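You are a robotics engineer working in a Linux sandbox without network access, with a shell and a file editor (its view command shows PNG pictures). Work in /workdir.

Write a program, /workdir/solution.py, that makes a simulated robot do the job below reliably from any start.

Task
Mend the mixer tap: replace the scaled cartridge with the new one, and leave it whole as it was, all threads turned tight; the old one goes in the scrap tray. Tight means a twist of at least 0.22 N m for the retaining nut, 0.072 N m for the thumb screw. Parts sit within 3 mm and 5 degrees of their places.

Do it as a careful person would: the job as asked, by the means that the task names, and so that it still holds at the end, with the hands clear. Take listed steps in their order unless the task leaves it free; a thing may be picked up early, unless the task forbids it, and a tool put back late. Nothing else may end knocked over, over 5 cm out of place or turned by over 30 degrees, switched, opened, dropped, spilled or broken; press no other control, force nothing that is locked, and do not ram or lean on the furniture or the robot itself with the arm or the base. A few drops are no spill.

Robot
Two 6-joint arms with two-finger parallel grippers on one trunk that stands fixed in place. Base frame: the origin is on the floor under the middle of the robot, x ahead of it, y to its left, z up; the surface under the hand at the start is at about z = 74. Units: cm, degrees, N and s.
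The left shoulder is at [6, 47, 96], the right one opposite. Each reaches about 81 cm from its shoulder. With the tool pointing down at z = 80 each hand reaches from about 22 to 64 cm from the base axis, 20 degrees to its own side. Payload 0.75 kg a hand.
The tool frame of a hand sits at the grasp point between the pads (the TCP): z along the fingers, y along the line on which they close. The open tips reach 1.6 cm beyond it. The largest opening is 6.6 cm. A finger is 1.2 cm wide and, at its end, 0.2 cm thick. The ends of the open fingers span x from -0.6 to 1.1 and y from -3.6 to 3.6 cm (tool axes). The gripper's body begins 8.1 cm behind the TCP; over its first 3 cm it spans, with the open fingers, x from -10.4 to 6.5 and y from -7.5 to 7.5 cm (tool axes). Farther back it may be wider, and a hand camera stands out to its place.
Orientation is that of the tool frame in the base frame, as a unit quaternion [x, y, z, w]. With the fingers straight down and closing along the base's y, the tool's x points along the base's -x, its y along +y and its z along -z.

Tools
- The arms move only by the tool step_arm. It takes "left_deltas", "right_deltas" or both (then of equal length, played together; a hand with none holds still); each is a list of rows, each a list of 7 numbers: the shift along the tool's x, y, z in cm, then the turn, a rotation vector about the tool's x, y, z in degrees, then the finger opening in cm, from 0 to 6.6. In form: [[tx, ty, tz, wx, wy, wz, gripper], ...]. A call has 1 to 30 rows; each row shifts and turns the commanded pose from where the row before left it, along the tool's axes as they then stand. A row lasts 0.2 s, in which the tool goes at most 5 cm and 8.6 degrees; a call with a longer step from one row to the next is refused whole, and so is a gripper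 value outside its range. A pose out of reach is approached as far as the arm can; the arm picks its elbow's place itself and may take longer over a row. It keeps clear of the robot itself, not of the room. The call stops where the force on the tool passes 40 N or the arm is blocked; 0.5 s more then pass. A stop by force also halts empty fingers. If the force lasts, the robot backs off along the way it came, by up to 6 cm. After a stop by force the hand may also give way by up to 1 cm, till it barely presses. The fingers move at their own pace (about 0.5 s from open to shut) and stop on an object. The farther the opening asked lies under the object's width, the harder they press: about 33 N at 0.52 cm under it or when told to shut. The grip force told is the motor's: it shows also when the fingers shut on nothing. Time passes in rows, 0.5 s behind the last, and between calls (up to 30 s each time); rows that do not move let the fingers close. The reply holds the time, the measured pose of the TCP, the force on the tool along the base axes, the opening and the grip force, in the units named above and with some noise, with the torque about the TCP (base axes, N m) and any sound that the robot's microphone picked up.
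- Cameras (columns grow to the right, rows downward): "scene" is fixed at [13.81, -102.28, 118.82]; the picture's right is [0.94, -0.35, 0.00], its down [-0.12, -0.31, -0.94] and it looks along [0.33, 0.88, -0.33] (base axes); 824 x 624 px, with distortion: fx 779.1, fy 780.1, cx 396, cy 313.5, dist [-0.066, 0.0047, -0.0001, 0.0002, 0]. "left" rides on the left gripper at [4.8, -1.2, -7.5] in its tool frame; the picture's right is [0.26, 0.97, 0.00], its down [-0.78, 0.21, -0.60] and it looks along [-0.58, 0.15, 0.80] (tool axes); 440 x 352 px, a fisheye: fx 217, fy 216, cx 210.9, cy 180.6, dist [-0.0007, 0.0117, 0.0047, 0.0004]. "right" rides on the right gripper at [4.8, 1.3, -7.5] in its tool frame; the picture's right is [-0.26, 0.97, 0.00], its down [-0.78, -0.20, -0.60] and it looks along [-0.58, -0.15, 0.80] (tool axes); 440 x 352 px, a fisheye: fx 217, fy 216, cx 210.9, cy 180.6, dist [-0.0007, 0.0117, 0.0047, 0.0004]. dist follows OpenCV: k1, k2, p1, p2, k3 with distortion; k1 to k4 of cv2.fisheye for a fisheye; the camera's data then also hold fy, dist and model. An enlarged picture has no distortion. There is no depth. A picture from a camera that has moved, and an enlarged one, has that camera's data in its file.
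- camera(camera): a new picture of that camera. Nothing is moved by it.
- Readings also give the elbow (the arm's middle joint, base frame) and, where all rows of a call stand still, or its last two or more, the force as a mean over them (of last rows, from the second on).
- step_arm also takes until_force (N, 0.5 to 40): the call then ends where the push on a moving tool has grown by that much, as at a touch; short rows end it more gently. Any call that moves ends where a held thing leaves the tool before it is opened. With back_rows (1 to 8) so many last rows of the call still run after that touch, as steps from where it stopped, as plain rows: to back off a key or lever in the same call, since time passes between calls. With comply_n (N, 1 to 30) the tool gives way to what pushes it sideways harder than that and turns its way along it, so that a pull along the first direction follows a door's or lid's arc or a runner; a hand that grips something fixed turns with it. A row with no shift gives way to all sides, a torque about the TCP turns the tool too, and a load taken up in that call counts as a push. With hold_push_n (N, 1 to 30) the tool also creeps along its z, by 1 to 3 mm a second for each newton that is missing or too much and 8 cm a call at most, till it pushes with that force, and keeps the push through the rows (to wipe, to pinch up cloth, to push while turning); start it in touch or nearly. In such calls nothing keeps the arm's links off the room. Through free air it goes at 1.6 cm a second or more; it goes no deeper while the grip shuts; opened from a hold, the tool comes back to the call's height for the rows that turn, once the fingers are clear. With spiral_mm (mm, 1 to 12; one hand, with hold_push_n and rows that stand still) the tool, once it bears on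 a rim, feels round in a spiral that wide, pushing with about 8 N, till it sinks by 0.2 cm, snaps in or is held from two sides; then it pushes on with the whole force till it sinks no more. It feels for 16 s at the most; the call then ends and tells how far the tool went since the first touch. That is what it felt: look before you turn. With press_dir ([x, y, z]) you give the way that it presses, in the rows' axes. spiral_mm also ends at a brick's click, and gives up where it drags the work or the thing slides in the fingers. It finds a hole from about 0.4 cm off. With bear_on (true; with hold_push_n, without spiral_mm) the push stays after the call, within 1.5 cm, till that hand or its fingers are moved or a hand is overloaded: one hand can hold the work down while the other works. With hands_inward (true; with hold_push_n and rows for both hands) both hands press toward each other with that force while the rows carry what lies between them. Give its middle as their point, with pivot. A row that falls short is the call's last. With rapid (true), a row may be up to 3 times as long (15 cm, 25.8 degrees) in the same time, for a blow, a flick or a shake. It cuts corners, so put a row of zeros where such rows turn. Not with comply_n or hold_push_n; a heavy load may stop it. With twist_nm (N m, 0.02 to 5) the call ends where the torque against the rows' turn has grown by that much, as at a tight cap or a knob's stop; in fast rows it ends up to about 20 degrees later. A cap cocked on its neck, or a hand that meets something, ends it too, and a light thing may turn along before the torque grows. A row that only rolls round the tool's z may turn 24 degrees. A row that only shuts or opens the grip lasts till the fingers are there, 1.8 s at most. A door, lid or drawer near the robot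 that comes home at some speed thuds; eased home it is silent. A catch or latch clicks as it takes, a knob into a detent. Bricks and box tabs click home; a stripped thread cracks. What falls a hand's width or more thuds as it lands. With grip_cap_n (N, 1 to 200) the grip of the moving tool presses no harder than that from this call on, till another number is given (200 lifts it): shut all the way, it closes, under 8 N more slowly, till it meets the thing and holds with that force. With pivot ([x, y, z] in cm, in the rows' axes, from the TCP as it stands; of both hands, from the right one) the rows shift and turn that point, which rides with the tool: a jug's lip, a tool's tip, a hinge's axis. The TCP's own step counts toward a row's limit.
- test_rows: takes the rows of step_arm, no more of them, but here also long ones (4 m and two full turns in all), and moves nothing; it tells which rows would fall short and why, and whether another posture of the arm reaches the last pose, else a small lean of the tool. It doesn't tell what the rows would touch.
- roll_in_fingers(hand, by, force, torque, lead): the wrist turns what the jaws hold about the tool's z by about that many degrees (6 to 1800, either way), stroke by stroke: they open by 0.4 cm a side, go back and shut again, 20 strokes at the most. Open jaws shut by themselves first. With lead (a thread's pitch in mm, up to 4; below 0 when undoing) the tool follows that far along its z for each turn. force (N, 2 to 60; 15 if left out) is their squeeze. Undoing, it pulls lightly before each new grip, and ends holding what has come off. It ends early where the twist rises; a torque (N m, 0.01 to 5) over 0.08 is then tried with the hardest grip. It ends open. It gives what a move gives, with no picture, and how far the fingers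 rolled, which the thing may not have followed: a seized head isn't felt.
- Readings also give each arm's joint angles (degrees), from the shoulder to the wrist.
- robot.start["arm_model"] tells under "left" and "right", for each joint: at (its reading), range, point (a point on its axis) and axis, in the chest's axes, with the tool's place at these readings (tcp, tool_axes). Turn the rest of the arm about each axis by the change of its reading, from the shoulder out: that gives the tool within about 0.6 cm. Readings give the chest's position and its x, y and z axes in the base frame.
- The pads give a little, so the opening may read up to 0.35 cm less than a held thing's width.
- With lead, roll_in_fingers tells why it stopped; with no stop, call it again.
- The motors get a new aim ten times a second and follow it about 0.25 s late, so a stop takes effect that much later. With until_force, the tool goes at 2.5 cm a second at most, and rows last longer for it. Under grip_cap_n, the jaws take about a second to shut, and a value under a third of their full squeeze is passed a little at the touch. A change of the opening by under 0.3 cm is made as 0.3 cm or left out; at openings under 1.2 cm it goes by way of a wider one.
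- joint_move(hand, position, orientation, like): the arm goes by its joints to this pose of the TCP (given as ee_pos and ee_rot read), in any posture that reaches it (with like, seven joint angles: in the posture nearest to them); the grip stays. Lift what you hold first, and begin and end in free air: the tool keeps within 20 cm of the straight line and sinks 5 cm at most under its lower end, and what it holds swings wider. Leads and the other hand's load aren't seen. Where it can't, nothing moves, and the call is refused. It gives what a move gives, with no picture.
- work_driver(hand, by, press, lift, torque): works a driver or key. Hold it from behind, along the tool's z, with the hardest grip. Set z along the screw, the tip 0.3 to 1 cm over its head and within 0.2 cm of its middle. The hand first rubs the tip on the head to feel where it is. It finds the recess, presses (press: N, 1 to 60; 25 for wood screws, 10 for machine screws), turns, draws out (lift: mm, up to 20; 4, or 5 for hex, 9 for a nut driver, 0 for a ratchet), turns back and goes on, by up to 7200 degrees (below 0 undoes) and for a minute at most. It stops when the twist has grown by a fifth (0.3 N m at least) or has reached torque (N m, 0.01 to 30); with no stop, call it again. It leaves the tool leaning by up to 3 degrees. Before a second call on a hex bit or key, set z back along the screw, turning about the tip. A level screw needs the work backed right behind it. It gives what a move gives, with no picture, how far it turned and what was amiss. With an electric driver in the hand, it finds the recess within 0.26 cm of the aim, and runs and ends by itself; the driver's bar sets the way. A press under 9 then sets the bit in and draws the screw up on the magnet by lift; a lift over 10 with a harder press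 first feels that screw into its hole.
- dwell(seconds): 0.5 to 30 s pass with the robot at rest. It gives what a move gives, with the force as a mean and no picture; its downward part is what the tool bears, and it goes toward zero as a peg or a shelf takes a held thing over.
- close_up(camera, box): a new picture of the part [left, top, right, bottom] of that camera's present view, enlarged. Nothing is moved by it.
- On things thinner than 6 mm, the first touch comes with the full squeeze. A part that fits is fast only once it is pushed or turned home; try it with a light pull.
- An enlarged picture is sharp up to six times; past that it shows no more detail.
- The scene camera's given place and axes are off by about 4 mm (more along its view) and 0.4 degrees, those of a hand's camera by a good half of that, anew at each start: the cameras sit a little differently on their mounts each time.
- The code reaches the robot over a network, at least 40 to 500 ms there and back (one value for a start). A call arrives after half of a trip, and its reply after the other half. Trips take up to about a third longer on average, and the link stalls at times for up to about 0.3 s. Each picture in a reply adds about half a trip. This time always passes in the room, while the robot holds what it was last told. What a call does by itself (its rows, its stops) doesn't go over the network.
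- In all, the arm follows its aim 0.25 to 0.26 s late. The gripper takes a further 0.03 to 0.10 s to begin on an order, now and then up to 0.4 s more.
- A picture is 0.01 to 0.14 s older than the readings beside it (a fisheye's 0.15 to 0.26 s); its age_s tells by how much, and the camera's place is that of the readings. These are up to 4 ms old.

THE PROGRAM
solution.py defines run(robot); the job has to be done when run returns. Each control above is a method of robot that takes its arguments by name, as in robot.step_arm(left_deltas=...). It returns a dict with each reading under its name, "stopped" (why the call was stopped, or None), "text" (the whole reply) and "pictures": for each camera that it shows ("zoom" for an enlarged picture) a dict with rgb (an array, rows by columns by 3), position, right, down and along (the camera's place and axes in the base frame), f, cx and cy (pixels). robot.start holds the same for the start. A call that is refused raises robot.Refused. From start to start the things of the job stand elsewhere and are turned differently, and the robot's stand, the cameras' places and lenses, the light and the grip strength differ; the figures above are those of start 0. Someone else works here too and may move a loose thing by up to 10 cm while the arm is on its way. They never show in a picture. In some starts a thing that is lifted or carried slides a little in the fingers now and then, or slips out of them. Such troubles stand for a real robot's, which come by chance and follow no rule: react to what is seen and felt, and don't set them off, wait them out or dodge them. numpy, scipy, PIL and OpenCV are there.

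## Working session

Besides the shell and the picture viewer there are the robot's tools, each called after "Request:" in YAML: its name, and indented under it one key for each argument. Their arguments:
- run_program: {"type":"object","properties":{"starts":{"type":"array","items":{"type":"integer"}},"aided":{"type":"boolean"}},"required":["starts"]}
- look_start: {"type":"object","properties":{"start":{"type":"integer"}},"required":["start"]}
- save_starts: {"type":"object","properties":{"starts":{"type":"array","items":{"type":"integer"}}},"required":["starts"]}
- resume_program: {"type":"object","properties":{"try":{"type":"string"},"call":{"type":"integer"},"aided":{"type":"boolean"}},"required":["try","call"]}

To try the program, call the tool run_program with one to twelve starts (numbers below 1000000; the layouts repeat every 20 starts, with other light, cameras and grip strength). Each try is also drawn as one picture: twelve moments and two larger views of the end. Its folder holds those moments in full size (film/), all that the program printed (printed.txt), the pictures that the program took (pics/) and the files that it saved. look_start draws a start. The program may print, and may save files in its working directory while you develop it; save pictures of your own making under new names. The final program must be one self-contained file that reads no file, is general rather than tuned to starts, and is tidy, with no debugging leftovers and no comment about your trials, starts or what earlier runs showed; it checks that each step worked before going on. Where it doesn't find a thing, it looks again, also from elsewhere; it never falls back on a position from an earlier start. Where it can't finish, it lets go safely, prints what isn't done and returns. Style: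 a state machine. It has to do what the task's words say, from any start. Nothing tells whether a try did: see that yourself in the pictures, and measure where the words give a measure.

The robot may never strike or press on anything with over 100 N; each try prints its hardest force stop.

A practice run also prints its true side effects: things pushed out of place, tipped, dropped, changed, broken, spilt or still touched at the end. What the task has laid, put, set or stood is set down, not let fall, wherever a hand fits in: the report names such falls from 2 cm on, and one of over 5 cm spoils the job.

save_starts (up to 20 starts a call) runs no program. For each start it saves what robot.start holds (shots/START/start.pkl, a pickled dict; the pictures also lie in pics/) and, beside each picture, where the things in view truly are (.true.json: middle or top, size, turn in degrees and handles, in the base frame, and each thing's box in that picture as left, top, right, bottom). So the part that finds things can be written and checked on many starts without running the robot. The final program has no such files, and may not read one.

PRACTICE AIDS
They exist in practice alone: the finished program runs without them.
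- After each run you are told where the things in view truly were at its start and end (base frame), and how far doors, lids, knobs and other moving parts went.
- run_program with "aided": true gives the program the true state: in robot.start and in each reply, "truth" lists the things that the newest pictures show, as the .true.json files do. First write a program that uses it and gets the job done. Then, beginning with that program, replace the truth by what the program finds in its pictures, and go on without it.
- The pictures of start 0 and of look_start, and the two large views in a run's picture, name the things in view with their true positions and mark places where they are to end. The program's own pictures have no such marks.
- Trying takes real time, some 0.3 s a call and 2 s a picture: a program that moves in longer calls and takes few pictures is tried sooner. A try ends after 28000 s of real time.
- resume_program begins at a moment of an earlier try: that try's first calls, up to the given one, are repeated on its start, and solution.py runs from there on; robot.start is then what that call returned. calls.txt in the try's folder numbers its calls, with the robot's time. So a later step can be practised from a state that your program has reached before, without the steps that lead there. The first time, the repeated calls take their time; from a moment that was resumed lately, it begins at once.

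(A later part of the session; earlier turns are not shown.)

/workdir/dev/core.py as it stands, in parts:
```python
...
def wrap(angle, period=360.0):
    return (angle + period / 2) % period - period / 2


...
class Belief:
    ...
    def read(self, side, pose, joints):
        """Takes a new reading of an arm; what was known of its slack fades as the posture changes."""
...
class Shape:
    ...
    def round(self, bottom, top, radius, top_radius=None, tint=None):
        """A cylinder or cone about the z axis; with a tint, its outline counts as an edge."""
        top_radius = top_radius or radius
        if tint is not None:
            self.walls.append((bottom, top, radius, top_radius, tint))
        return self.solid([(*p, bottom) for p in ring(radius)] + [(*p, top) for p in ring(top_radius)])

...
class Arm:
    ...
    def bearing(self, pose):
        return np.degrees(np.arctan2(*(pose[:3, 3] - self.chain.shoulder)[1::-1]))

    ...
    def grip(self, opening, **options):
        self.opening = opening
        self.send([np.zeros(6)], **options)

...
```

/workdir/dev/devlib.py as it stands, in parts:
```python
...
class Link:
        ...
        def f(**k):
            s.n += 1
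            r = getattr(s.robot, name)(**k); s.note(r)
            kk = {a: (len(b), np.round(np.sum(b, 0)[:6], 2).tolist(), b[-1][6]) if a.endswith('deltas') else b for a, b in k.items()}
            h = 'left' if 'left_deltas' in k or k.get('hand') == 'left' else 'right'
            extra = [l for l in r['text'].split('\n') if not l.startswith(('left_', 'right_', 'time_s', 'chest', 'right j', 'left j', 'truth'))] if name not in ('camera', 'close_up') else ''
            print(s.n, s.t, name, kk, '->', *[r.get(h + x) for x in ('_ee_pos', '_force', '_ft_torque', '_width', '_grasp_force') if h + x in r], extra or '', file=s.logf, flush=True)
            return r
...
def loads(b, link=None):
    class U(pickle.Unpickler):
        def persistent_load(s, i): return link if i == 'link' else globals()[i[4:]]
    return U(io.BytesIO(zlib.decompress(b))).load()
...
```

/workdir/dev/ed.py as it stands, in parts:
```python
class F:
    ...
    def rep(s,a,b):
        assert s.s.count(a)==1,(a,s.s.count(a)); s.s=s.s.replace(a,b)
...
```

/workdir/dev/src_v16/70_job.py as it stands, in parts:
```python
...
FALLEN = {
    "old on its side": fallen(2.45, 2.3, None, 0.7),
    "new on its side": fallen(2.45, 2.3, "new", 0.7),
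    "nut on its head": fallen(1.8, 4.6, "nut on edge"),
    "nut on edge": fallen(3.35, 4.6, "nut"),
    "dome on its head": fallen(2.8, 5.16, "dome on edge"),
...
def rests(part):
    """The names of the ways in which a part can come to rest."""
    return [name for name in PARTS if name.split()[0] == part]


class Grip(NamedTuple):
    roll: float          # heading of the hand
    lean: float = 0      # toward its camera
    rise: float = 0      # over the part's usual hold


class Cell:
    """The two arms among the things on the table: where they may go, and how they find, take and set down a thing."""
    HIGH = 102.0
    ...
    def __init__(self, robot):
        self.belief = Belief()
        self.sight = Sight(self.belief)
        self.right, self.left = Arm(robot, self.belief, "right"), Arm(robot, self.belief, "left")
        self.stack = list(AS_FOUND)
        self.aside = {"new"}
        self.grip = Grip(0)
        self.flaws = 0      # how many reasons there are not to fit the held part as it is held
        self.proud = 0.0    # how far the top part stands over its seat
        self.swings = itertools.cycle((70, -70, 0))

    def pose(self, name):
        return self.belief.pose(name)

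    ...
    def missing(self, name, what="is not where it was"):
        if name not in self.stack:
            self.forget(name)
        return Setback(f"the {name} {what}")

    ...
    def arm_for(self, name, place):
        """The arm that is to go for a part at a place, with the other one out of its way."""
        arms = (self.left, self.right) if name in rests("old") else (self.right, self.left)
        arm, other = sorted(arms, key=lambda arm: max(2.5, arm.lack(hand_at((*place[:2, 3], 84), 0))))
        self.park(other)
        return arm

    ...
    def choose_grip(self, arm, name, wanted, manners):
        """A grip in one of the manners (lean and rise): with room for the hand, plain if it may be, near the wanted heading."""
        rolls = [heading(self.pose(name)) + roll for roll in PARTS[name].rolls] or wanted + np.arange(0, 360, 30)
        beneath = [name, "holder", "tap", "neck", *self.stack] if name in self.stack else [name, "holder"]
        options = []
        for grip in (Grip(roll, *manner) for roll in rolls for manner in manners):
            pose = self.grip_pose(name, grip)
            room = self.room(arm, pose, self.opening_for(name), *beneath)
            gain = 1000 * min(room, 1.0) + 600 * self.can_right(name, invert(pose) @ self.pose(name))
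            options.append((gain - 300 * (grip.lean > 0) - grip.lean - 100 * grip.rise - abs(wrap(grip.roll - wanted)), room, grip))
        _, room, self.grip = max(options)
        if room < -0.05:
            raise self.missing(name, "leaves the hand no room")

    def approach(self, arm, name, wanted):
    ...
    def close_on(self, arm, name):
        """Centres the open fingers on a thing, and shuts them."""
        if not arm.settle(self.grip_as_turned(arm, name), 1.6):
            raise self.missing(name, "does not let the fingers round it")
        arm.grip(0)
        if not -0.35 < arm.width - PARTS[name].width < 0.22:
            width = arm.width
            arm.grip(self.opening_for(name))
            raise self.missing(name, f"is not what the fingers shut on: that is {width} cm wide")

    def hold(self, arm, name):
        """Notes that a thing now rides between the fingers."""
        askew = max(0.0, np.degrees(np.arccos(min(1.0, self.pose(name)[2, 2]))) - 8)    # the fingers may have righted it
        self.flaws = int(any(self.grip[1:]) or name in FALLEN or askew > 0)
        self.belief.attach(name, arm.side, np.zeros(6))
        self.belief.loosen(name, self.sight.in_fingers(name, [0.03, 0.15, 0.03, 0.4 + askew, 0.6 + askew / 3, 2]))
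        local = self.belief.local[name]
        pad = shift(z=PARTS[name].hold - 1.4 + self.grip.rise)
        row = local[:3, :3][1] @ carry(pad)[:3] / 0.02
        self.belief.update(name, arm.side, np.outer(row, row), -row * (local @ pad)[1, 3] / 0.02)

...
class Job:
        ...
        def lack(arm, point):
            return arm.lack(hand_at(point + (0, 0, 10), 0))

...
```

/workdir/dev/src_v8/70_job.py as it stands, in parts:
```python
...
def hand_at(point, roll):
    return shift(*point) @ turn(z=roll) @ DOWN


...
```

Request:
run_program:
  starts: [148,149,150,151,152,153,154,155,156,157,158,159]

```text
start 148: the program ran to its end; ended at 1198 s after 742 calls; force stops 0; side effects: none; picture: runs/046_start148/film.png
truly, at the start (base frame, cm): mixer body middle [37.8, -6.8, 80.7], turned -124.0 degrees; new cartridge middle [50.3, -53.6, 77.7], turned -86.0 degrees; mixer lever middle [36.6, -6.0, 90.7], turned -124.0 degrees; dome shroud middle [39.4, -7.9, 87.8], turned -124.0 degrees; screw cover middle [39.4, -7.9, 92.2], turned -124.0 degrees; scrap top [35.2, 20.2, 74.4], turned -80.0 degrees; scrap tray middle [35.2, 20.2, 75.5], turned -80.0 degrees
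truly, at the end (base frame, cm): mixer body middle [37.8, -6.8, 80.7], turned -124.0 degrees; mixer lever middle [36.7, -6.0, 90.7], turned -125.0 degrees; dome shroud middle [39.4, -7.9, 87.8], turned -124.0 degrees; screw cover middle [39.4, -7.9, 92.2], turned -125.0 degrees; scaled cartridge middle [35.5, 19.0, 77.7], turned -133.0 degrees; scrap top [35.2, 20.2, 74.4], turned -80.0 degrees; brown parts tray middle [41.9, -46.1, 74.8], turned -87.0 degrees; scrap tray middle [35.2, 20.2, 75.5], turned -80.0 degrees

start 149: the program ran to its end; ended at 1174 s after 674 calls; force stops 0; side effects: none; picture: runs/046_start149/film.png
truly, at the start (base frame, cm): mixer body middle [37.4, -11.9, 80.7], turned -160.0 degrees; new cartridge middle [51.8, -50.9, 77.7], turned -91.0 degrees; mixer lever middle [36.9, -10.6, 90.7], turned -160.0 degrees; dome shroud middle [38.0, -13.7, 87.8], turned -160.0 degrees; screw cover middle [38.0, -13.7, 92.2], turned -160.0 degrees; scrap top [38.2, 26.3, 74.4], turned -73.0 degrees; scrap tray middle [38.2, 26.3, 75.5], turned -73.0 degrees
truly, at the end (base frame, cm): mixer body middle [36.9, -11.9, 80.7], turned -157.0 degrees; mixer lever middle [36.3, -10.6, 90.7], turned -158.0 degrees; dome shroud middle [37.6, -13.7, 87.8], turned -157.0 degrees; screw cover middle [37.6, -13.7, 92.2], turned -163.0 degrees; scaled cartridge middle [38.9, 25.1, 77.7], turned -120.0 degrees; scrap top [38.2, 26.3, 74.4], turned -73.0 degrees; scrap tray middle [38.2, 26.3, 75.5], turned -73.0 degrees; brown parts tray middle [44.1, -42.6, 74.8], turned -91.0 degrees

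start 150: the program ran to its end; ended at 1116 s after 694 calls; force stops 0; side effects: none; picture: runs/046_start150/film.png
truly, at the start (base frame, cm): mixer body middle [35.1, -4.1, 80.7], turned -118.0 degrees; new cartridge middle [52.6, -51.1, 77.7], turned -93.0 degrees; mixer lever middle [33.9, -3.5, 90.7], turned -118.0 degrees; dome shroud middle [36.8, -5.1, 87.8], turned -118.0 degrees; screw cover middle [36.8, -5.1, 92.2], turned -118.0 degrees; scrap top [40.2, 20.1, 74.4], turned -75.0 degrees; scrap tray middle [40.2, 20.1, 75.5], turned -75.0 degrees; brown parts tray middle [45.0, -42.7, 74.8], turned -93.0 degrees
truly, at the end (base frame, cm): mixer body middle [35.2, -4.4, 80.7], turned -120.0 degrees; mixer lever middle [34.1, -3.6, 90.7], turned -121.0 degrees; dome shroud middle [36.9, -5.3, 87.8], turned -119.0 degrees; screw cover middle [36.9, -5.3, 92.2], turned -119.0 degrees; scaled cartridge middle [40.7, 18.7, 77.7], turned -127.0 degrees; scrap top [40.2, 20.1, 74.4], turned -75.0 degrees; scrap tray middle [40.2, 20.1, 75.5], turned -75.0 degrees; brown parts tray middle [45.1, -42.6, 74.8], turned -93.0 degrees

start 151: the program ran to its end; ended at 1216 s after 670 calls; force stops 0; side effects: none; picture: runs/046_start151/film.png
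truly, at the start (base frame, cm): mixer body middle [38.2, -19.8, 80.7], turned -88.0 degrees; new cartridge middle [50.5, -59.2, 77.7], turned -99.0 degrees; mixer lever middle [36.8, -19.9, 90.7], turned -88.0 degrees; dome shroud middle [40.2, -19.7, 87.8], turned -88.0 degrees; screw cover middle [40.2, -19.7, 92.2], turned -88.0 degrees; scrap top [39.0, 17.9, 74.4], turned -74.0 degrees; scrap tray middle [39.0, 17.9, 75.5], turned -74.0 degrees
truly, at the end (base frame, cm): mixer body middle [38.2, -19.8, 80.7], turned -88.0 degrees; mixer lever middle [36.8, -19.9, 90.7], turned -88.0 degrees; dome shroud middle [40.2, -19.7, 87.8], turned -87.0 degrees; screw cover middle [40.2, -19.7, 92.2], turned -86.0 degrees; scaled cartridge middle [39.7, 16.5, 77.7], turned -131.0 degrees; scrap top [39.0, 17.9, 74.4], turned -74.0 degrees; scrap tray middle [39.0, 17.9, 75.5], turned -74.0 degrees; brown parts tray middle [44.0, -50.0, 74.8], turned -99.0 degrees

start 152: the program ran to its end; ended at 1239 s after 855 calls; force stops 0; side effects: none; picture: runs/046_start152/film.png
truly, at the start (base frame, cm): mixer body middle [34.5, -15.4, 80.7], turned -158.0 degrees; new cartridge middle [47.6, -51.1, 77.7], turned -75.0 degrees; mixer lever middle [34.0, -14.1, 90.7], turned -158.0 degrees; dome shroud middle [35.3, -17.2, 87.8], turned -158.0 degrees; screw cover middle [35.3, -17.2, 92.2], turned -158.0 degrees; scrap top [37.7, 20.2, 74.4], turned -71.0 degrees; scrap tray middle [37.7, 20.2, 75.5], turned -71.0 degrees
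truly, at the end (base frame, cm): mixer body middle [34.3, -15.4, 80.7], turned -157.0 degrees; new cartridge middle [47.7, -51.1, 77.7], turned -75.0 degrees; mixer lever middle [20.4, -20.2, 75.1], turned 152.0 degrees; dome shroud middle [35.1, -17.2, 87.8], turned -157.0 degrees; thumb screw middle [43.8, -35.0, 75.6], turned 76.0 degrees; screw cover middle [36.1, -39.5, 75.1], turned -180.0 degrees; scaled cartridge middle [35.1, -17.2, 87.7], turned -157.0 degrees; scrap top [37.7, 20.2, 74.4], turned -71.0 degrees; brown parts tray middle [37.9, -45.4, 74.8], turned -75.0 degrees; scrap tray middle [37.7, 20.2, 75.5], turned -71.0 degrees
put_aside: the lever left the fingers
stand_up: the lever on its back does not let the fingers round it
stand_up: the lever on its back does not let the fingers round it
stand_up: the lever on its back does not let the fingers round it
stand_up: the lever on its back is not where it was
stand_up: the lever on its back does not let the fingers round it
stand_up: the lever on its back does not let the fingers round it
stand_up: the lever on its back does not let the fingers round it
stand_up: the lever on its back does not let the fingers round it
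stand_up: the lever on its back does not let the fingers round it
stand_up: the lever on its back does not let the fingers round it
stand_up: the lever on its back does not let the fingers round it
stand_up: the lever on its back does not let the fingers round it
stand_up: the lever on its back does not let the fingers round it
stand_up: the lever on its back does not let the fingers round it
stand_up: the lever on its back does not let the fingers round it
stand_up: the lever on its back does not let the fingers round it
stand_up: the lever on its back does not let the fingers round it
stand_up: the lever on its back does not let the fingers round it
stand_up: the lever on its back does not let the fingers round it
Not done: the old cartridge is not in the scrap tray; not fitted: new, nut, dome, lever, screw, cover

start 153: the program ran to its end; ended at 1056 s after 699 calls; force stops 0; side effects: none; picture: runs/046_start153/film.png
truly, at the start (base frame, cm): mixer body middle [37.5, 0.1, 80.7], turned -161.0 degrees; new cartridge middle [54.6, -45.3, 77.7], turned -78.0 degrees; mixer lever middle [37.1, 1.4, 90.7], turned -161.0 degrees; dome shroud middle [38.2, -1.7, 87.8], turned -161.0 degrees; screw cover middle [38.2, -1.7, 92.2], turned -161.0 degrees; scrap top [39.7, 27.8, 74.4], turned -111.0 degrees; scrap tray middle [39.7, 27.8, 75.5], turned -111.0 degrees
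truly, at the end (base frame, cm): mixer body middle [37.6, 0.1, 80.7], turned -161.0 degrees; mixer lever middle [37.2, 1.4, 90.7], turned -162.0 degrees; dome shroud middle [38.2, -1.8, 87.8], turned -161.0 degrees; screw cover middle [38.2, -1.8, 92.2], turned -162.0 degrees; scaled cartridge middle [39.2, 26.3, 77.7], turned -119.0 degrees; scrap top [39.7, 27.8, 74.4], turned -111.0 degrees; scrap tray middle [39.7, 27.8, 75.5], turned -111.0 degrees; brown parts tray middle [45.5, -38.9, 74.8], turned -79.0 degrees

start 154: the program ran to its end; ended at 1165 s after 788 calls; force stops 0; side effects: none; picture: runs/046_start154/film.png
truly, at the start (base frame, cm): mixer body middle [33.5, 2.2, 80.7], turned -136.0 degrees; new cartridge middle [46.2, -38.5, 77.7], turned -101.0 degrees; mixer lever middle [32.5, 3.2, 90.7], turned -136.0 degrees; dome shroud middle [34.8, 0.8, 87.8], turned -136.0 degrees; screw cover middle [34.8, 0.8, 92.2], turned -136.0 degrees; scrap top [37.7, 30.1, 74.4], turned -106.0 degrees; scrap tray middle [37.7, 30.1, 75.5], turned -106.0 degrees; brown parts tray middle [39.8, -29.2, 74.8], turned -101.0 degrees
truly, at the end (base frame, cm): mixer body middle [33.5, 2.2, 80.7], turned -136.0 degrees; new cartridge middle [34.8, 0.9, 87.7], turned -137.0 degrees; mixer lever middle [32.5, 3.3, 90.7], turned -137.0 degrees; dome shroud middle [34.8, 0.8, 87.8], turned -135.0 degrees; screw cover middle [34.8, 0.8, 92.2], turned -136.0 degrees; scaled cartridge middle [37.8, 28.8, 77.7], turned -118.0 degrees; scrap top [37.7, 30.1, 74.4], turned -106.0 degrees; scrap tray middle [37.7, 30.1, 75.5], turned -106.0 degrees; brown parts tray middle [39.9, -29.1, 74.8], turned -101.0 degrees; front grille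 middle [47.0, -44.5, 63.6], turned -90.0 degrees

start 155: the program ran to its end; ended at 1255 s after 641 calls; force stops 0; side effects: none; picture: runs/046_start155/film.png
truly, at the start (base frame, cm): mixer body middle [32.8, -17.8, 80.7], turned -102.0 degrees; new cartridge middle [50.0, -55.1, 77.7], turned -82.0 degrees; mixer lever middle [31.4, -17.6, 90.7], turned -102.0 degrees; dome shroud middle [34.7, -18.2, 87.8], turned -102.0 degrees; screw cover middle [34.7, -18.2, 92.2], turned -102.0 degrees; scrap top [35.8, 16.8, 74.4], turned -102.0 degrees; scrap tray middle [35.8, 16.8, 75.5], turned -102.0 degrees; brown parts tray middle [41.0, -48.2, 74.8], turned -82.0 degrees
truly, at the end (base frame, cm): mixer body middle [32.8, -17.9, 80.7], turned -103.0 degrees; mixer lever middle [31.5, -17.6, 90.7], turned -103.0 degrees; dome shroud middle [34.7, -18.4, 87.8], turned -103.0 degrees; screw cover middle [34.7, -18.4, 92.2], turned -104.0 degrees; scaled cartridge middle [35.5, 15.4, 77.7], turned -135.0 degrees; scrap top [35.8, 16.7, 74.4], turned -102.0 degrees; brown parts tray middle [41.3, -48.1, 74.8], turned -83.0 degrees; scrap tray middle [35.8, 16.7, 75.5], turned -102.0 degrees

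start 156: the program ran to its end; ended at 1080 s after 703 calls; force stops 0; side effects: none; picture: runs/046_start156/film.png
truly, at the start (base frame, cm): mixer body middle [36.8, -11.6, 80.7], turned -140.0 degrees; new cartridge middle [43.4, -53.2, 77.7], turned -105.0 degrees; mixer lever middle [35.9, -10.6, 90.7], turned -140.0 degrees; dome shroud middle [38.1, -13.1, 87.8], turned -140.0 degrees; screw cover middle [38.1, -13.1, 92.2], turned -140.0 degrees; scrap top [33.4, 22.9, 74.4], turned -73.0 degrees; scrap tray middle [33.4, 22.9, 75.5], turned -73.0 degrees
truly, at the end (base frame, cm): mixer body middle [36.8, -11.6, 80.7], turned -140.0 degrees; mixer lever middle [36.0, -10.5, 90.7], turned -140.0 degrees; dome shroud middle [38.1, -13.1, 87.8], turned -138.0 degrees; screw cover middle [38.1, -13.1, 92.2], turned -138.0 degrees; scaled cartridge middle [33.9, 21.6, 77.7], turned -130.0 degrees; scrap top [33.4, 22.9, 74.4], turned -73.0 degrees; scrap tray middle [33.4, 22.9, 75.5], turned -73.0 degrees; brown parts tray middle [38.1, -43.3, 74.8], turned -106.0 degrees
take_over: the old is not where it was

start 157: the program ran to its end; ended at 2030 s after 861 calls; force stops 0; side effects: mx worn was dropped, not set down; picture: runs/046_start157/film.png
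truly, at the start (base frame, cm): mixer body middle [38.8, -13.3, 80.7], turned -115.0 degrees; new cartridge middle [54.8, -48.5, 77.7], turned -82.0 degrees; mixer lever middle [37.6, -12.7, 90.7], turned -115.0 degrees; dome shroud middle [40.6, -14.1, 87.8], turned -115.0 degrees; screw cover middle [40.6, -14.1, 92.2], turned -115.0 degrees; scrap top [40.5, 22.2, 74.4], turned -59.0 degrees; scrap tray middle [40.5, 22.2, 75.5], turned -59.0 degrees
truly, at the end (base frame, cm): mixer body middle [38.9, -13.3, 80.7], turned -115.0 degrees; new cartridge middle [54.8, -48.5, 77.7], turned -82.0 degrees; mixer lever middle [47.4, -38.0, 75.9], turned -178.0 degrees; retaining nut middle [39.5, -41.2, 75.2], turned 157.0 degrees; dome shroud middle [43.8, -48.1, 75.7], turned -179.0 degrees; thumb screw middle [52.9, -32.1, 75.6], turned 120.0 degrees; screw cover middle [43.4, -36.1, 75.1], turned -177.0 degrees; scaled cartridge middle [28.9, -5.5, 76.1], turned -159.0 degrees; scrap top [40.5, 22.2, 74.4], turned -59.0 degrees; brown parts tray middle [45.7, -41.7, 74.8], turned -82.0 degrees; scrap tray middle [40.5, 22.2, 75.5], turned -59.0 degrees
hand_over: the old left the fingers
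take_over: the old on its side does not let the fingers round it
take_over: the old on its side does not let the fingers round it
take_over: the old on its side does not let the fingers round it
take_over: the old on its side does not let the fingers round it
take_over: the old on its side does not let the fingers round it
take_over: the old on its side does not let the fingers round it
take_over: the old on its side does not let the fingers round it
take_over: the old on its side does not let the fingers round it
take_over: the old on its side does not let the fingers round it
take_over: the old on its side does not let the fingers round it
take_over: the old on its side does not let the fingers round it
take_over: the old on its side does not let the fingers round it
take_over: the old on its side does not let the fingers round it
take_over: the old on its side does not let the fingers round it
take_over: the old on its side does not let the fingers round it
take_over: the old on its side does not let the fingers round it
take_over: the old on its side does not let the fingers round it
take_over: the old on its side does not let the fingers round it
Not done: the old cartridge is not in the scrap tray; not fitted: new, nut, dome, lever, screw, cover

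start 158: the program ran to its end; ended at 1196 s after 692 calls; force stops 0; side effects: none; picture: runs/046_start158/film.png
truly, at the start (base frame, cm): mixer body middle [39.1, -14.3, 80.7], turned -110.0 degrees; new cartridge middle [48.9, -56.1, 77.7], turned -86.0 degrees; mixer lever middle [37.7, -13.8, 90.7], turned -110.0 degrees; dome shroud middle [40.9, -15.0, 87.8], turned -110.0 degrees; screw cover middle [40.9, -15.0, 92.2], turned -110.0 degrees; scrap top [35.6, 20.2, 74.4], turned -90.0 degrees; scrap tray middle [35.6, 20.2, 75.5], turned -90.0 degrees
truly, at the end (base frame, cm): mixer body middle [39.2, -14.5, 80.7], turned -112.0 degrees; mixer lever middle [38.0, -13.9, 90.7], turned -113.0 degrees; dome shroud middle [41.0, -15.3, 87.8], turned -111.0 degrees; screw cover middle [41.0, -15.3, 92.2], turned -111.0 degrees; scaled cartridge middle [35.5, 18.4, 77.7], turned -133.0 degrees; scrap top [35.6, 20.2, 74.4], turned -90.0 degrees; scrap tray middle [35.6, 20.2, 75.5], turned -90.0 degrees; brown parts tray middle [40.7, -48.6, 74.8], turned -87.0 degrees

start 159: the program ran to its end; ended at 1149 s after 701 calls; force stops 0; side effects: none; picture: runs/046_start159/film.png
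truly, at the start (base frame, cm): mixer body middle [41.5, -8.7, 80.7], turned -157.0 degrees; new cartridge middle [45.8, -51.7, 77.7], turned -98.0 degrees; mixer lever middle [40.9, -7.4, 90.7], turned -157.0 degrees; dome shroud middle [42.2, -10.5, 87.8], turned -157.0 degrees; screw cover middle [42.2, -10.5, 92.2], turned -157.0 degrees; scrap top [37.0, 17.6, 74.4], turned -128.0 degrees; scrap tray middle [37.0, 17.6, 75.5], turned -128.0 degrees; brown parts tray middle [39.0, -42.7, 74.8], turned -98.0 degrees
truly, at the end (base frame, cm): mixer body middle [41.5, -8.8, 80.7], turned -158.0 degrees; mixer lever middle [41.0, -7.5, 90.7], turned -158.0 degrees; dome shroud middle [42.2, -10.6, 87.8], turned -157.0 degrees; screw cover middle [42.2, -10.6, 92.2], turned -159.0 degrees; scaled cartridge middle [36.3, 16.5, 77.7], turned -132.0 degrees; scrap top [37.0, 17.6, 74.4], turned -128.0 degrees; brown parts tray middle [39.0, -42.7, 74.8], turned -98.0 degrees; scrap tray middle [37.0, 17.6, 75.5], turned -128.0 degrees
fetch: the new is not where it was
```

```bash
cd /workdir/dev; python3 - <<'E'
from ed import F
with F('src/70_job.py') as f:
    f.rep('''        self.swings = itertools.cycle((70, -70, 0))
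''','''        self.swings = itertools.cycle((70, -70, 0))
        self.balks = []     # the arms and grips that have failed to get at a fallen part
''')
    f.rep('''        arms = (self.left, self.right) if name in rests("old") else (self.right, self.left)
        arm, other = sorted(arms, key=lambda arm: max(2.5, arm.lack(hand_at((*place[:2, 3], 84), 0))))
''','''        def strain(arm):
            return max(2.5, arm.lack(hand_at((*place[:2, 3], 84), 0))) + sum(tried is arm for tried, _ in self.balks) // 3 / 4
        arm, other = sorted((self.left, self.right) if name in rests("old") else (self.right, self.left), key=strain)
''')
    f.rep('''            options.append((gain - 300 * (grip.lean > 0) - grip.lean - 100 * grip.rise - abs(wrap(grip.roll - wanted)), room, grip))
        _, room, self.grip = max(options)
        if room < -0.05:
            raise self.missing(name, "leaves the hand no room")
''','''            loss = 300 * (grip.lean > 0) + grip.lean + 100 * grip.rise + abs(wrap(grip.roll - wanted))
            loss += 2000 * sum(tried is arm and grip.resembles(other) for tried, other in self.balks)
            options.append((room >= -0.05, gain - loss, grip))
        possible, _, self.grip = max(options)
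        if not possible:
            raise self.balk(arm, name, "leaves the hand no room")

    def balk(self, arm, name, what):
        """Notes a grip that has failed, so that another one is tried next."""
        self.balks += [(arm, self.grip)] * (name in FALLEN)
        return self.missing(name, what)
''')
    f.rep('''raise self.missing(name, "does not let the fingers round it")''','''raise self.balk(arm, name, "does not let the fingers round it")''')
    f.rep('''    rise: float = 0      # over the part's usual hold
''','''    rise: float = 0      # over the part's usual hold

    def resembles(self, other):
        return self.lean == other.lean and abs(wrap(self.roll - other.roll)) < 45
''')
    f.rep('''or name in FALLEN or askew > 0)
''','''or name in FALLEN or askew > 0)
        self.balks = []
''')
E
python3 chk.py; cd /workdir; python3 dev/build.py; cd dev; cat > /tmp/c.py <<'E'
exec(open('/workdir/dev/off.py').read())
for k,st in ((201,'293'),(214,'447')):
    n,tr,J,name=loads(open(f'/workdir/runs/042_start{k}/state_{st}_take_over.bin','rb').read())
    c=J.cell; c.balks=[]; c.park=lambda a:None; c.forget=lambda n:None; nm='old on its side'
    for i in range(8):
        arm=c.arm_for(nm,c.pose(nm))
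        try: c.choose_grip(arm,nm,arm.bearing(c.pose(nm)),[(0,0),(0,.7),(30,0),(48,0)]); print(k,arm.side,np.round(c.grip,1)); c.balk(arm,nm,'x')
        except Setback as e: print(k,arm.side,e)
    c.hold(arm,nm); print(c.balks)
E
timeout 60 python3 /tmp/c.py 2>&1 | grep -v Deprec; cd ../runs; python3 ../dev/mont.py /tmp/f.jpg 3 520 046_start152/film/{06,08,11}* 046_start157/film/{07,09,11}*
```

```text
long lines []
201 left [15.7 30.   0. ]
201 left [15.7 30.   0. ]
201 left [15.7 30.   0. ]
201 right the old on its side leaves the hand no room
201 right the old on its side leaves the hand no room
201 right the old on its side leaves the hand no room
201 left [15.7 30.   0. ]
201 left [15.7 30.   0. ]
[]
214 left [-74.   0.   0.]
214 left [-74.   0.   0.]
214 left [-74.   0.   0.]
214 right [106.   0.   0.]
214 right [-74.   0.   0.]
214 right [106.   0.   0.]
214 left [-74.   0.   0.]
214 left [-74.   0.   0.]
[]
```

View /tmp/f.jpg

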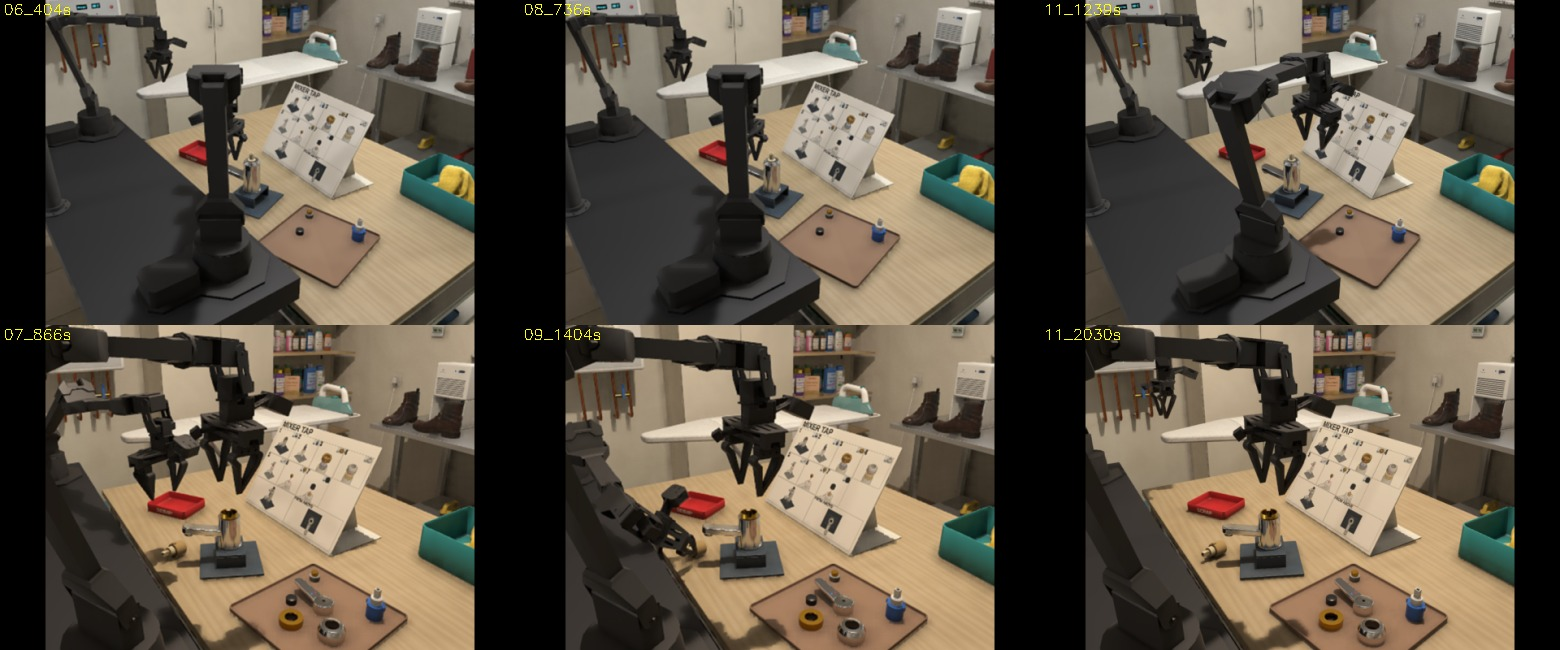

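```bash
cd /workdir; rm -rf dev/src; cp -r dev/src_v16 dev/src; cp dev/solution_046.py solution.py; cmp solution.py runs/046_start148/solution.py && echo same
```

```text
same
```

Request:
run_program:
  starts: [160,161,162,163,164,165,166,167]

```text
start 160: the program ran to its end; ended at 1006 s after 692 calls; force stops 0; side effects: none; picture: runs/047_start160/film.png
truly, at the start (base frame, cm): mixer body middle [39.0, -11.0, 80.7], turned -146.0 degrees; new cartridge middle [55.5, -55.8, 77.7], turned -88.0 degrees; mixer lever middle [38.2, -9.8, 90.7], turned -146.0 degrees; dome shroud middle [40.0, -12.6, 87.8], turned -146.0 degrees; screw cover middle [40.0, -12.6, 92.2], turned -146.0 degrees; scrap top [42.9, 16.4, 74.4], turned -79.0 degrees; scrap tray middle [42.9, 16.4, 75.5], turned -79.0 degrees; brown parts tray middle [47.2, -48.1, 74.8], turned -88.0 degrees
truly, at the end (base frame, cm): mixer body middle [38.9, -11.1, 80.7], turned -147.0 degrees; mixer lever middle [38.2, -10.0, 90.7], turned -148.0 degrees; dome shroud middle [40.0, -12.8, 87.8], turned -148.0 degrees; screw cover middle [40.0, -12.8, 92.2], turned -152.0 degrees; scaled cartridge middle [43.6, 14.9, 77.7], turned -130.0 degrees; scrap top [42.9, 16.4, 74.4], turned -79.0 degrees; brown parts tray middle [47.2, -48.2, 74.8], turned -88.0 degrees; scrap tray middle [42.9, 16.4, 75.5], turned -79.0 degrees

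start 161: the program ran to its end; ended at 1109 s after 687 calls; force stops 0; side effects: none; picture: runs/047_start161/film.png
truly, at the start (base frame, cm): mixer body middle [40.0, -13.9, 80.7], turned -102.0 degrees; new cartridge middle [49.6, -63.2, 77.7], turned -85.0 degrees; mixer lever middle [38.6, -13.6, 90.7], turned -102.0 degrees; dome shroud middle [41.9, -14.3, 87.8], turned -102.0 degrees; screw cover middle [41.9, -14.3, 92.2], turned -102.0 degrees; scrap top [35.3, 8.7, 74.4], turned -87.0 degrees; scrap tray middle [35.3, 8.7, 75.5], turned -87.0 degrees; tap leaflet middle [67.6, -28.2, 87.3], turned -92.0 degrees; brown parts tray middle [41.0, -55.9, 74.8], turned -85.0 degrees
truly, at the end (base frame, cm): mixer body middle [40.1, -14.0, 80.7], turned -103.0 degrees; new cartridge middle [41.9, -14.4, 87.7], turned -104.0 degrees; mixer lever middle [38.7, -13.6, 90.7], turned -104.0 degrees; dome shroud middle [42.0, -14.4, 87.8], turned -104.0 degrees; screw cover middle [42.0, -14.4, 92.2], turned -105.0 degrees; scaled cartridge middle [35.4, 7.2, 77.7], turned -145.0 degrees; scrap top [35.3, 8.7, 74.4], turned -87.0 degrees; brown parts tray middle [41.1, -55.9, 74.8], turned -86.0 degrees; scrap tray middle [35.3, 8.7, 75.5], turned -87.0 degrees; tap leaflet middle [67.6, -28.2, 87.3], turned -92.0 degrees

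start 162: the program ran to its end; ended at 1270 s after 790 calls; force stops 0; side effects: none; picture: runs/047_start162/film.png
truly, at the start (base frame, cm): mixer body middle [37.7, 0.2, 80.7], turned -95.0 degrees; new cartridge middle [48.0, -47.1, 77.7], turned -105.0 degrees; mixer lever middle [36.3, 0.3, 90.7], turned -95.0 degrees; dome shroud middle [39.6, 0.0, 87.8], turned -95.0 degrees; screw cover middle [39.6, 0.0, 92.2], turned -95.0 degrees; scrap top [39.2, 26.3, 74.4], turned -111.0 degrees; scrap tray middle [39.2, 26.3, 75.5], turned -111.0 degrees
truly, at the end (base frame, cm): mixer body middle [38.2, -0.4, 80.7], turned -101.0 degrees; new cartridge middle [40.1, -0.7, 87.7], turned -102.0 degrees; mixer lever middle [36.9, 0.0, 90.7], turned -102.0 degrees; dome shroud middle [40.1, -0.7, 87.8], turned -101.0 degrees; screw cover middle [40.1, -0.7, 92.2], turned -105.0 degrees; scaled cartridge middle [38.9, 24.8, 77.7], turned -121.0 degrees; scrap top [39.2, 26.3, 74.4], turned -111.0 degrees; scrap tray middle [39.2, 26.3, 75.5], turned -111.0 degrees; brown parts tray middle [42.3, -37.4, 74.8], turned -105.0 degrees
fetch: the dome is not where it was

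start 163: the program ran to its end; ended at 1211 s after 702 calls; force stops 0; side effects: none; picture: runs/047_start163/film.png
truly, at the start (base frame, cm): mixer body middle [41.6, -12.6, 80.7], turned -159.0 degrees; new cartridge middle [53.4, -53.6, 77.7], turned -87.0 degrees; mixer lever middle [41.1, -11.3, 90.7], turned -159.0 degrees; dome shroud middle [42.3, -14.4, 87.8], turned -159.0 degrees; screw cover middle [42.3, -14.4, 92.2], turned -159.0 degrees; scrap top [45.0, 18.3, 74.4], turned -62.0 degrees; brown parts tray middle [44.9, -46.1, 74.8], turned -87.0 degrees; scrap tray middle [45.0, 18.3, 75.5], turned -62.0 degrees
truly, at the end (base frame, cm): mixer body middle [41.6, -12.6, 80.7], turned -159.0 degrees; mixer lever middle [41.2, -11.4, 90.7], turned -159.0 degrees; dome shroud middle [42.3, -14.4, 87.8], turned -160.0 degrees; screw cover middle [42.3, -14.4, 92.2], turned -163.0 degrees; scaled cartridge middle [45.6, 16.9, 77.7], turned -127.0 degrees; scrap top [45.0, 18.3, 74.4], turned -62.0 degrees; brown parts tray middle [45.0, -46.1, 74.8], turned -87.0 degrees; scrap tray middle [45.0, 18.3, 75.5], turned -62.0 degrees
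take_over: the old is not where it was

start 164: the program ran to its end; ended at 1108 s after 672 calls; force stops 0; side effects: none; picture: runs/047_start164/film.png
truly, at the start (base frame, cm): mixer body middle [37.9, -12.7, 80.7], turned -132.0 degrees; new cartridge middle [44.9, -57.7, 77.7], turned -94.0 degrees; mixer lever middle [36.9, -11.8, 90.7], turned -132.0 degrees; dome shroud middle [39.4, -14.0, 87.8], turned -132.0 degrees; screw cover middle [39.4, -14.0, 92.2], turned -132.0 degrees; scrap top [35.8, 18.0, 74.4], turned -105.0 degrees; scrap tray middle [35.8, 18.0, 75.5], turned -105.0 degrees; brown parts tray middle [37.5, -49.1, 74.8], turned -94.0 degrees; tap leaflet middle [69.2, -10.4, 87.3], turned -79.0 degrees
truly, at the end (base frame, cm): mixer body middle [37.9, -12.7, 80.7], turned -132.0 degrees; mixer lever middle [36.9, -11.8, 90.7], turned -132.0 degrees; dome shroud middle [39.4, -14.0, 87.8], turned -132.0 degrees; screw cover middle [39.4, -14.0, 92.2], turned -132.0 degrees; scaled cartridge middle [35.6, 16.3, 77.7], turned -138.0 degrees; scrap top [35.8, 18.0, 74.4], turned -105.0 degrees; brown parts tray middle [37.6, -49.0, 74.8], turned -94.0 degrees; scrap tray middle [35.8, 18.0, 75.5], turned -105.0 degrees

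start 165: the program ran to its end; ended at 1402 s after 709 calls; force stops 0; side effects: none; picture: runs/047_start165/film.png
truly, at the start (base frame, cm): mixer body middle [42.7, -7.4, 80.7], turned -175.0 degrees; new cartridge middle [44.7, -59.0, 77.7], turned -100.0 degrees; mixer lever middle [42.5, -6.0, 90.7], turned -175.0 degrees; dome shroud middle [42.9, -9.4, 87.8], turned -175.0 degrees; screw cover middle [42.9, -9.4, 92.2], turned -175.0 degrees; scrap top [36.2, 16.2, 74.4], turned -87.0 degrees; scrap tray middle [36.2, 16.2, 75.5], turned -87.0 degrees; tap leaflet middle [66.3, -18.2, 87.3], turned -94.0 degrees
truly, at the end (base frame, cm): mixer body middle [42.7, -7.4, 80.7], turned -175.0 degrees; mixer lever middle [42.6, -6.0, 90.7], turned -175.0 degrees; dome shroud middle [42.8, -9.4, 87.8], turned -180.0 degrees; screw cover middle [42.8, -9.4, 92.2], turned -179.0 degrees; scaled cartridge middle [36.3, 14.8, 77.7], turned -136.0 degrees; scrap top [36.3, 16.2, 74.4], turned -87.0 degrees; brown parts tray middle [38.5, -49.7, 74.8], turned -101.0 degrees; scrap tray middle [36.3, 16.2, 75.5], turned -87.0 degrees; tap leaflet middle [66.3, -18.2, 87.3], turned -94.0 degrees
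fetch: the lever is not where it was

start 166: the program ran to its end; ended at 1219 s after 675 calls; force stops 0; side effects: none; picture: runs/047_start166/film.png
truly, at the start (base frame, cm): mixer body middle [37.5, -9.4, 80.7], turned -142.0 degrees; new cartridge middle [44.3, -52.3, 77.7], turned -107.0 degrees; mixer lever middle [36.7, -8.3, 90.7], turned -142.0 degrees; dome shroud middle [38.7, -10.9, 87.8], turned -142.0 degrees; screw cover middle [38.7, -10.9, 92.2], turned -142.0 degrees; scrap top [34.4, 20.6, 74.4], turned -94.0 degrees; scrap tray middle [34.4, 20.6, 75.5], turned -94.0 degrees; brown parts tray middle [38.9, -42.3, 74.8], turned -107.0 degrees
truly, at the end (base frame, cm): mixer body middle [37.5, -9.4, 80.7], turned -142.0 degrees; new cartridge middle [38.8, -10.9, 87.7], turned -142.0 degrees; mixer lever middle [36.7, -8.3, 90.7], turned -142.0 degrees; dome shroud middle [38.7, -10.9, 87.8], turned -142.0 degrees; screw cover middle [38.7, -10.9, 92.2], turned -143.0 degrees; scaled cartridge middle [34.3, 19.2, 77.7], turned -134.0 degrees; scrap top [34.4, 20.6, 74.4], turned -94.0 degrees; brown parts tray middle [39.1, -42.3, 74.8], turned -107.0 degrees; scrap tray middle [34.4, 20.6, 75.5], turned -94.0 degrees

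start 167: the program ran to its end; ended at 1217 s after 733 calls; force stops 0; side effects: none; picture: runs/047_start167/film.png
truly, at the start (base frame, cm): mixer body middle [44.1, -7.9, 80.7], turned -153.0 degrees; new cartridge middle [43.8, -47.0, 77.7], turned -98.0 degrees; mixer lever middle [43.4, -6.7, 90.7], turned -153.0 degrees; dome shroud middle [44.9, -9.7, 87.8], turned -153.0 degrees; screw cover middle [44.9, -9.7, 92.2], turned -153.0 degrees; scrap top [36.3, 25.1, 74.4], turned -100.0 degrees; scrap tray middle [36.3, 25.1, 75.5], turned -100.0 degrees; brown parts tray middle [37.1, -37.9, 74.8], turned -98.0 degrees
truly, at the end (base frame, cm): mixer body middle [44.1, -8.0, 80.7], turned -154.0 degrees; new cartridge middle [45.0, -9.7, 87.7], turned -155.0 degrees; mixer lever middle [43.5, -6.8, 90.7], turned -155.0 degrees; dome shroud middle [44.9, -9.8, 87.8], turned -156.0 degrees; screw cover middle [44.9, -9.8, 92.2], turned -155.0 degrees; scaled cartridge middle [36.2, 23.9, 77.7], turned -126.0 degrees; scrap top [36.3, 25.1, 74.4], turned -100.0 degrees; brown parts tray middle [37.3, -37.8, 74.8], turned -99.0 degrees; scrap tray middle [36.3, 25.1, 75.5], turned -100.0 degrees
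take_over: the old is not where it was
```

```bash
cd /workdir/runs; cmp ../solution.py 047_start160/solution.py && echo same; python3 - <<'E'
import cv2,glob,numpy as np
A=[]
for k in range(148,168):
    f=sorted(glob.glob(f'04[67]_start{k}/film/*'))[-1]; im=cv2.imread(f); h,w=im.shape[:2]
    im=cv2.resize(im[int(h*.22):,int(w*.15):int(w*.95)],(340,255),interpolation=cv2.INTER_AREA); cv2.putText(im,str(k),(4,20),0,.7,(0,255,255),2); A.append(im)
cv2.imwrite('/tmp/ends.jpg',np.vstack([np.hstack(A[i:i+5]) for i in (0,5,10,15)]))
E
```

```text
same
```

View /tmp/ends.jpg

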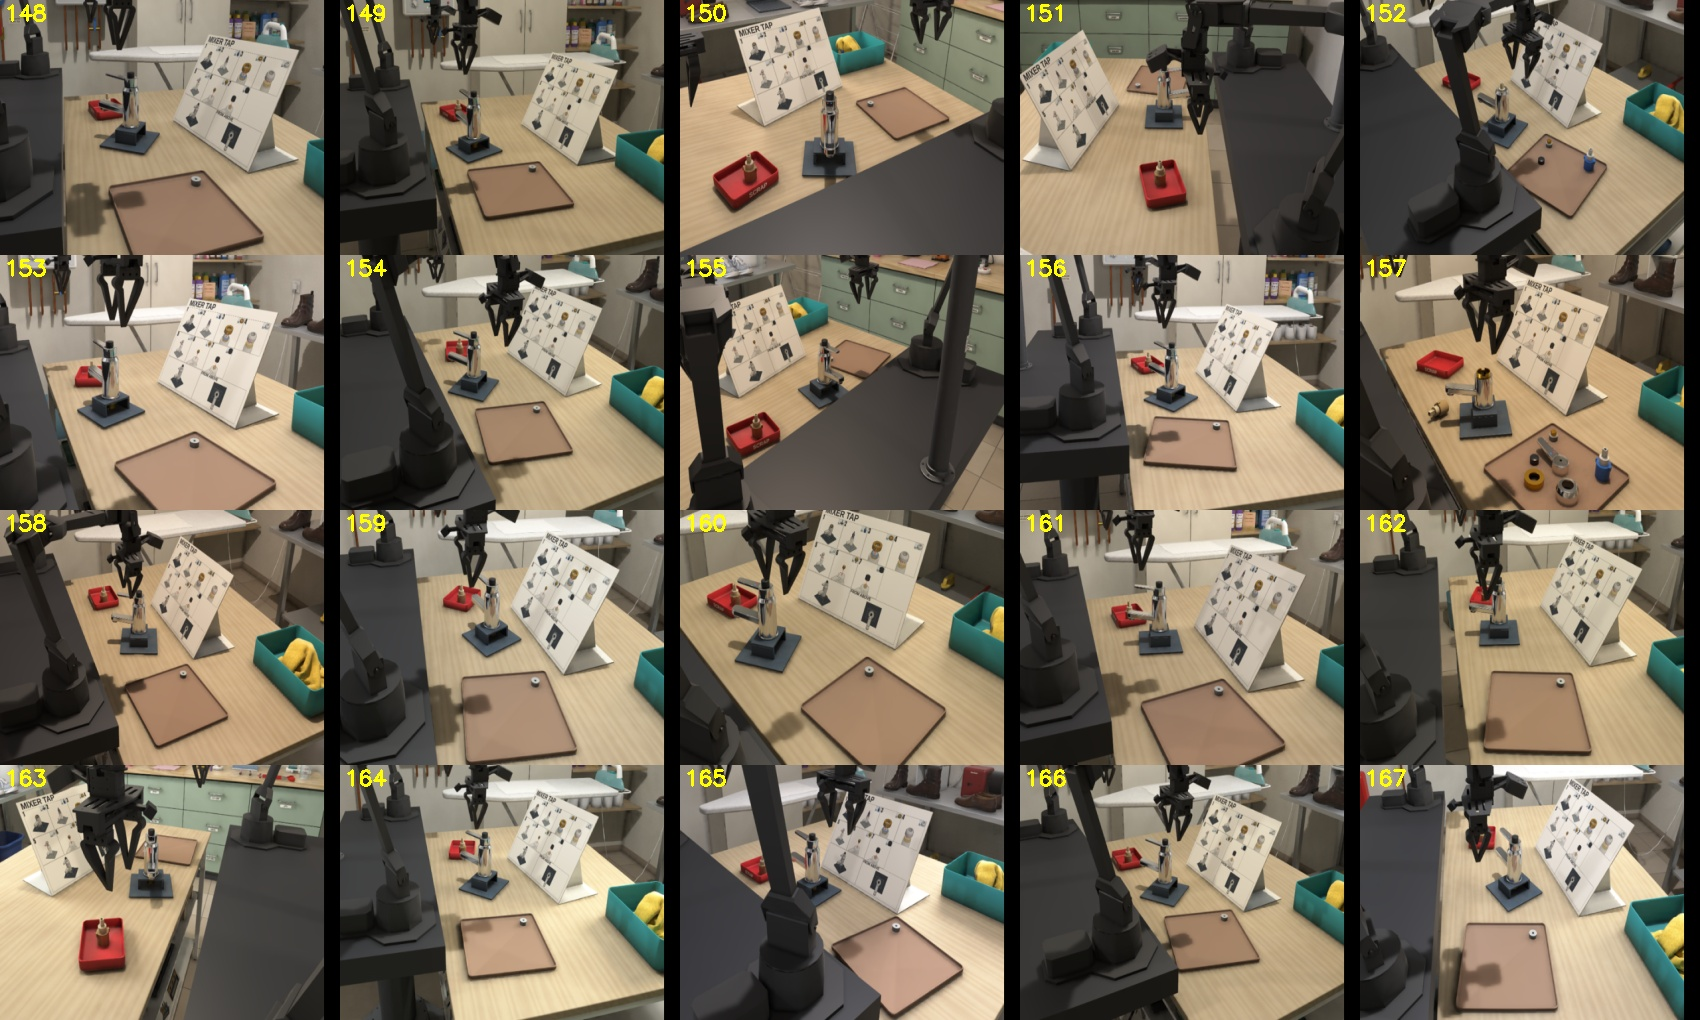

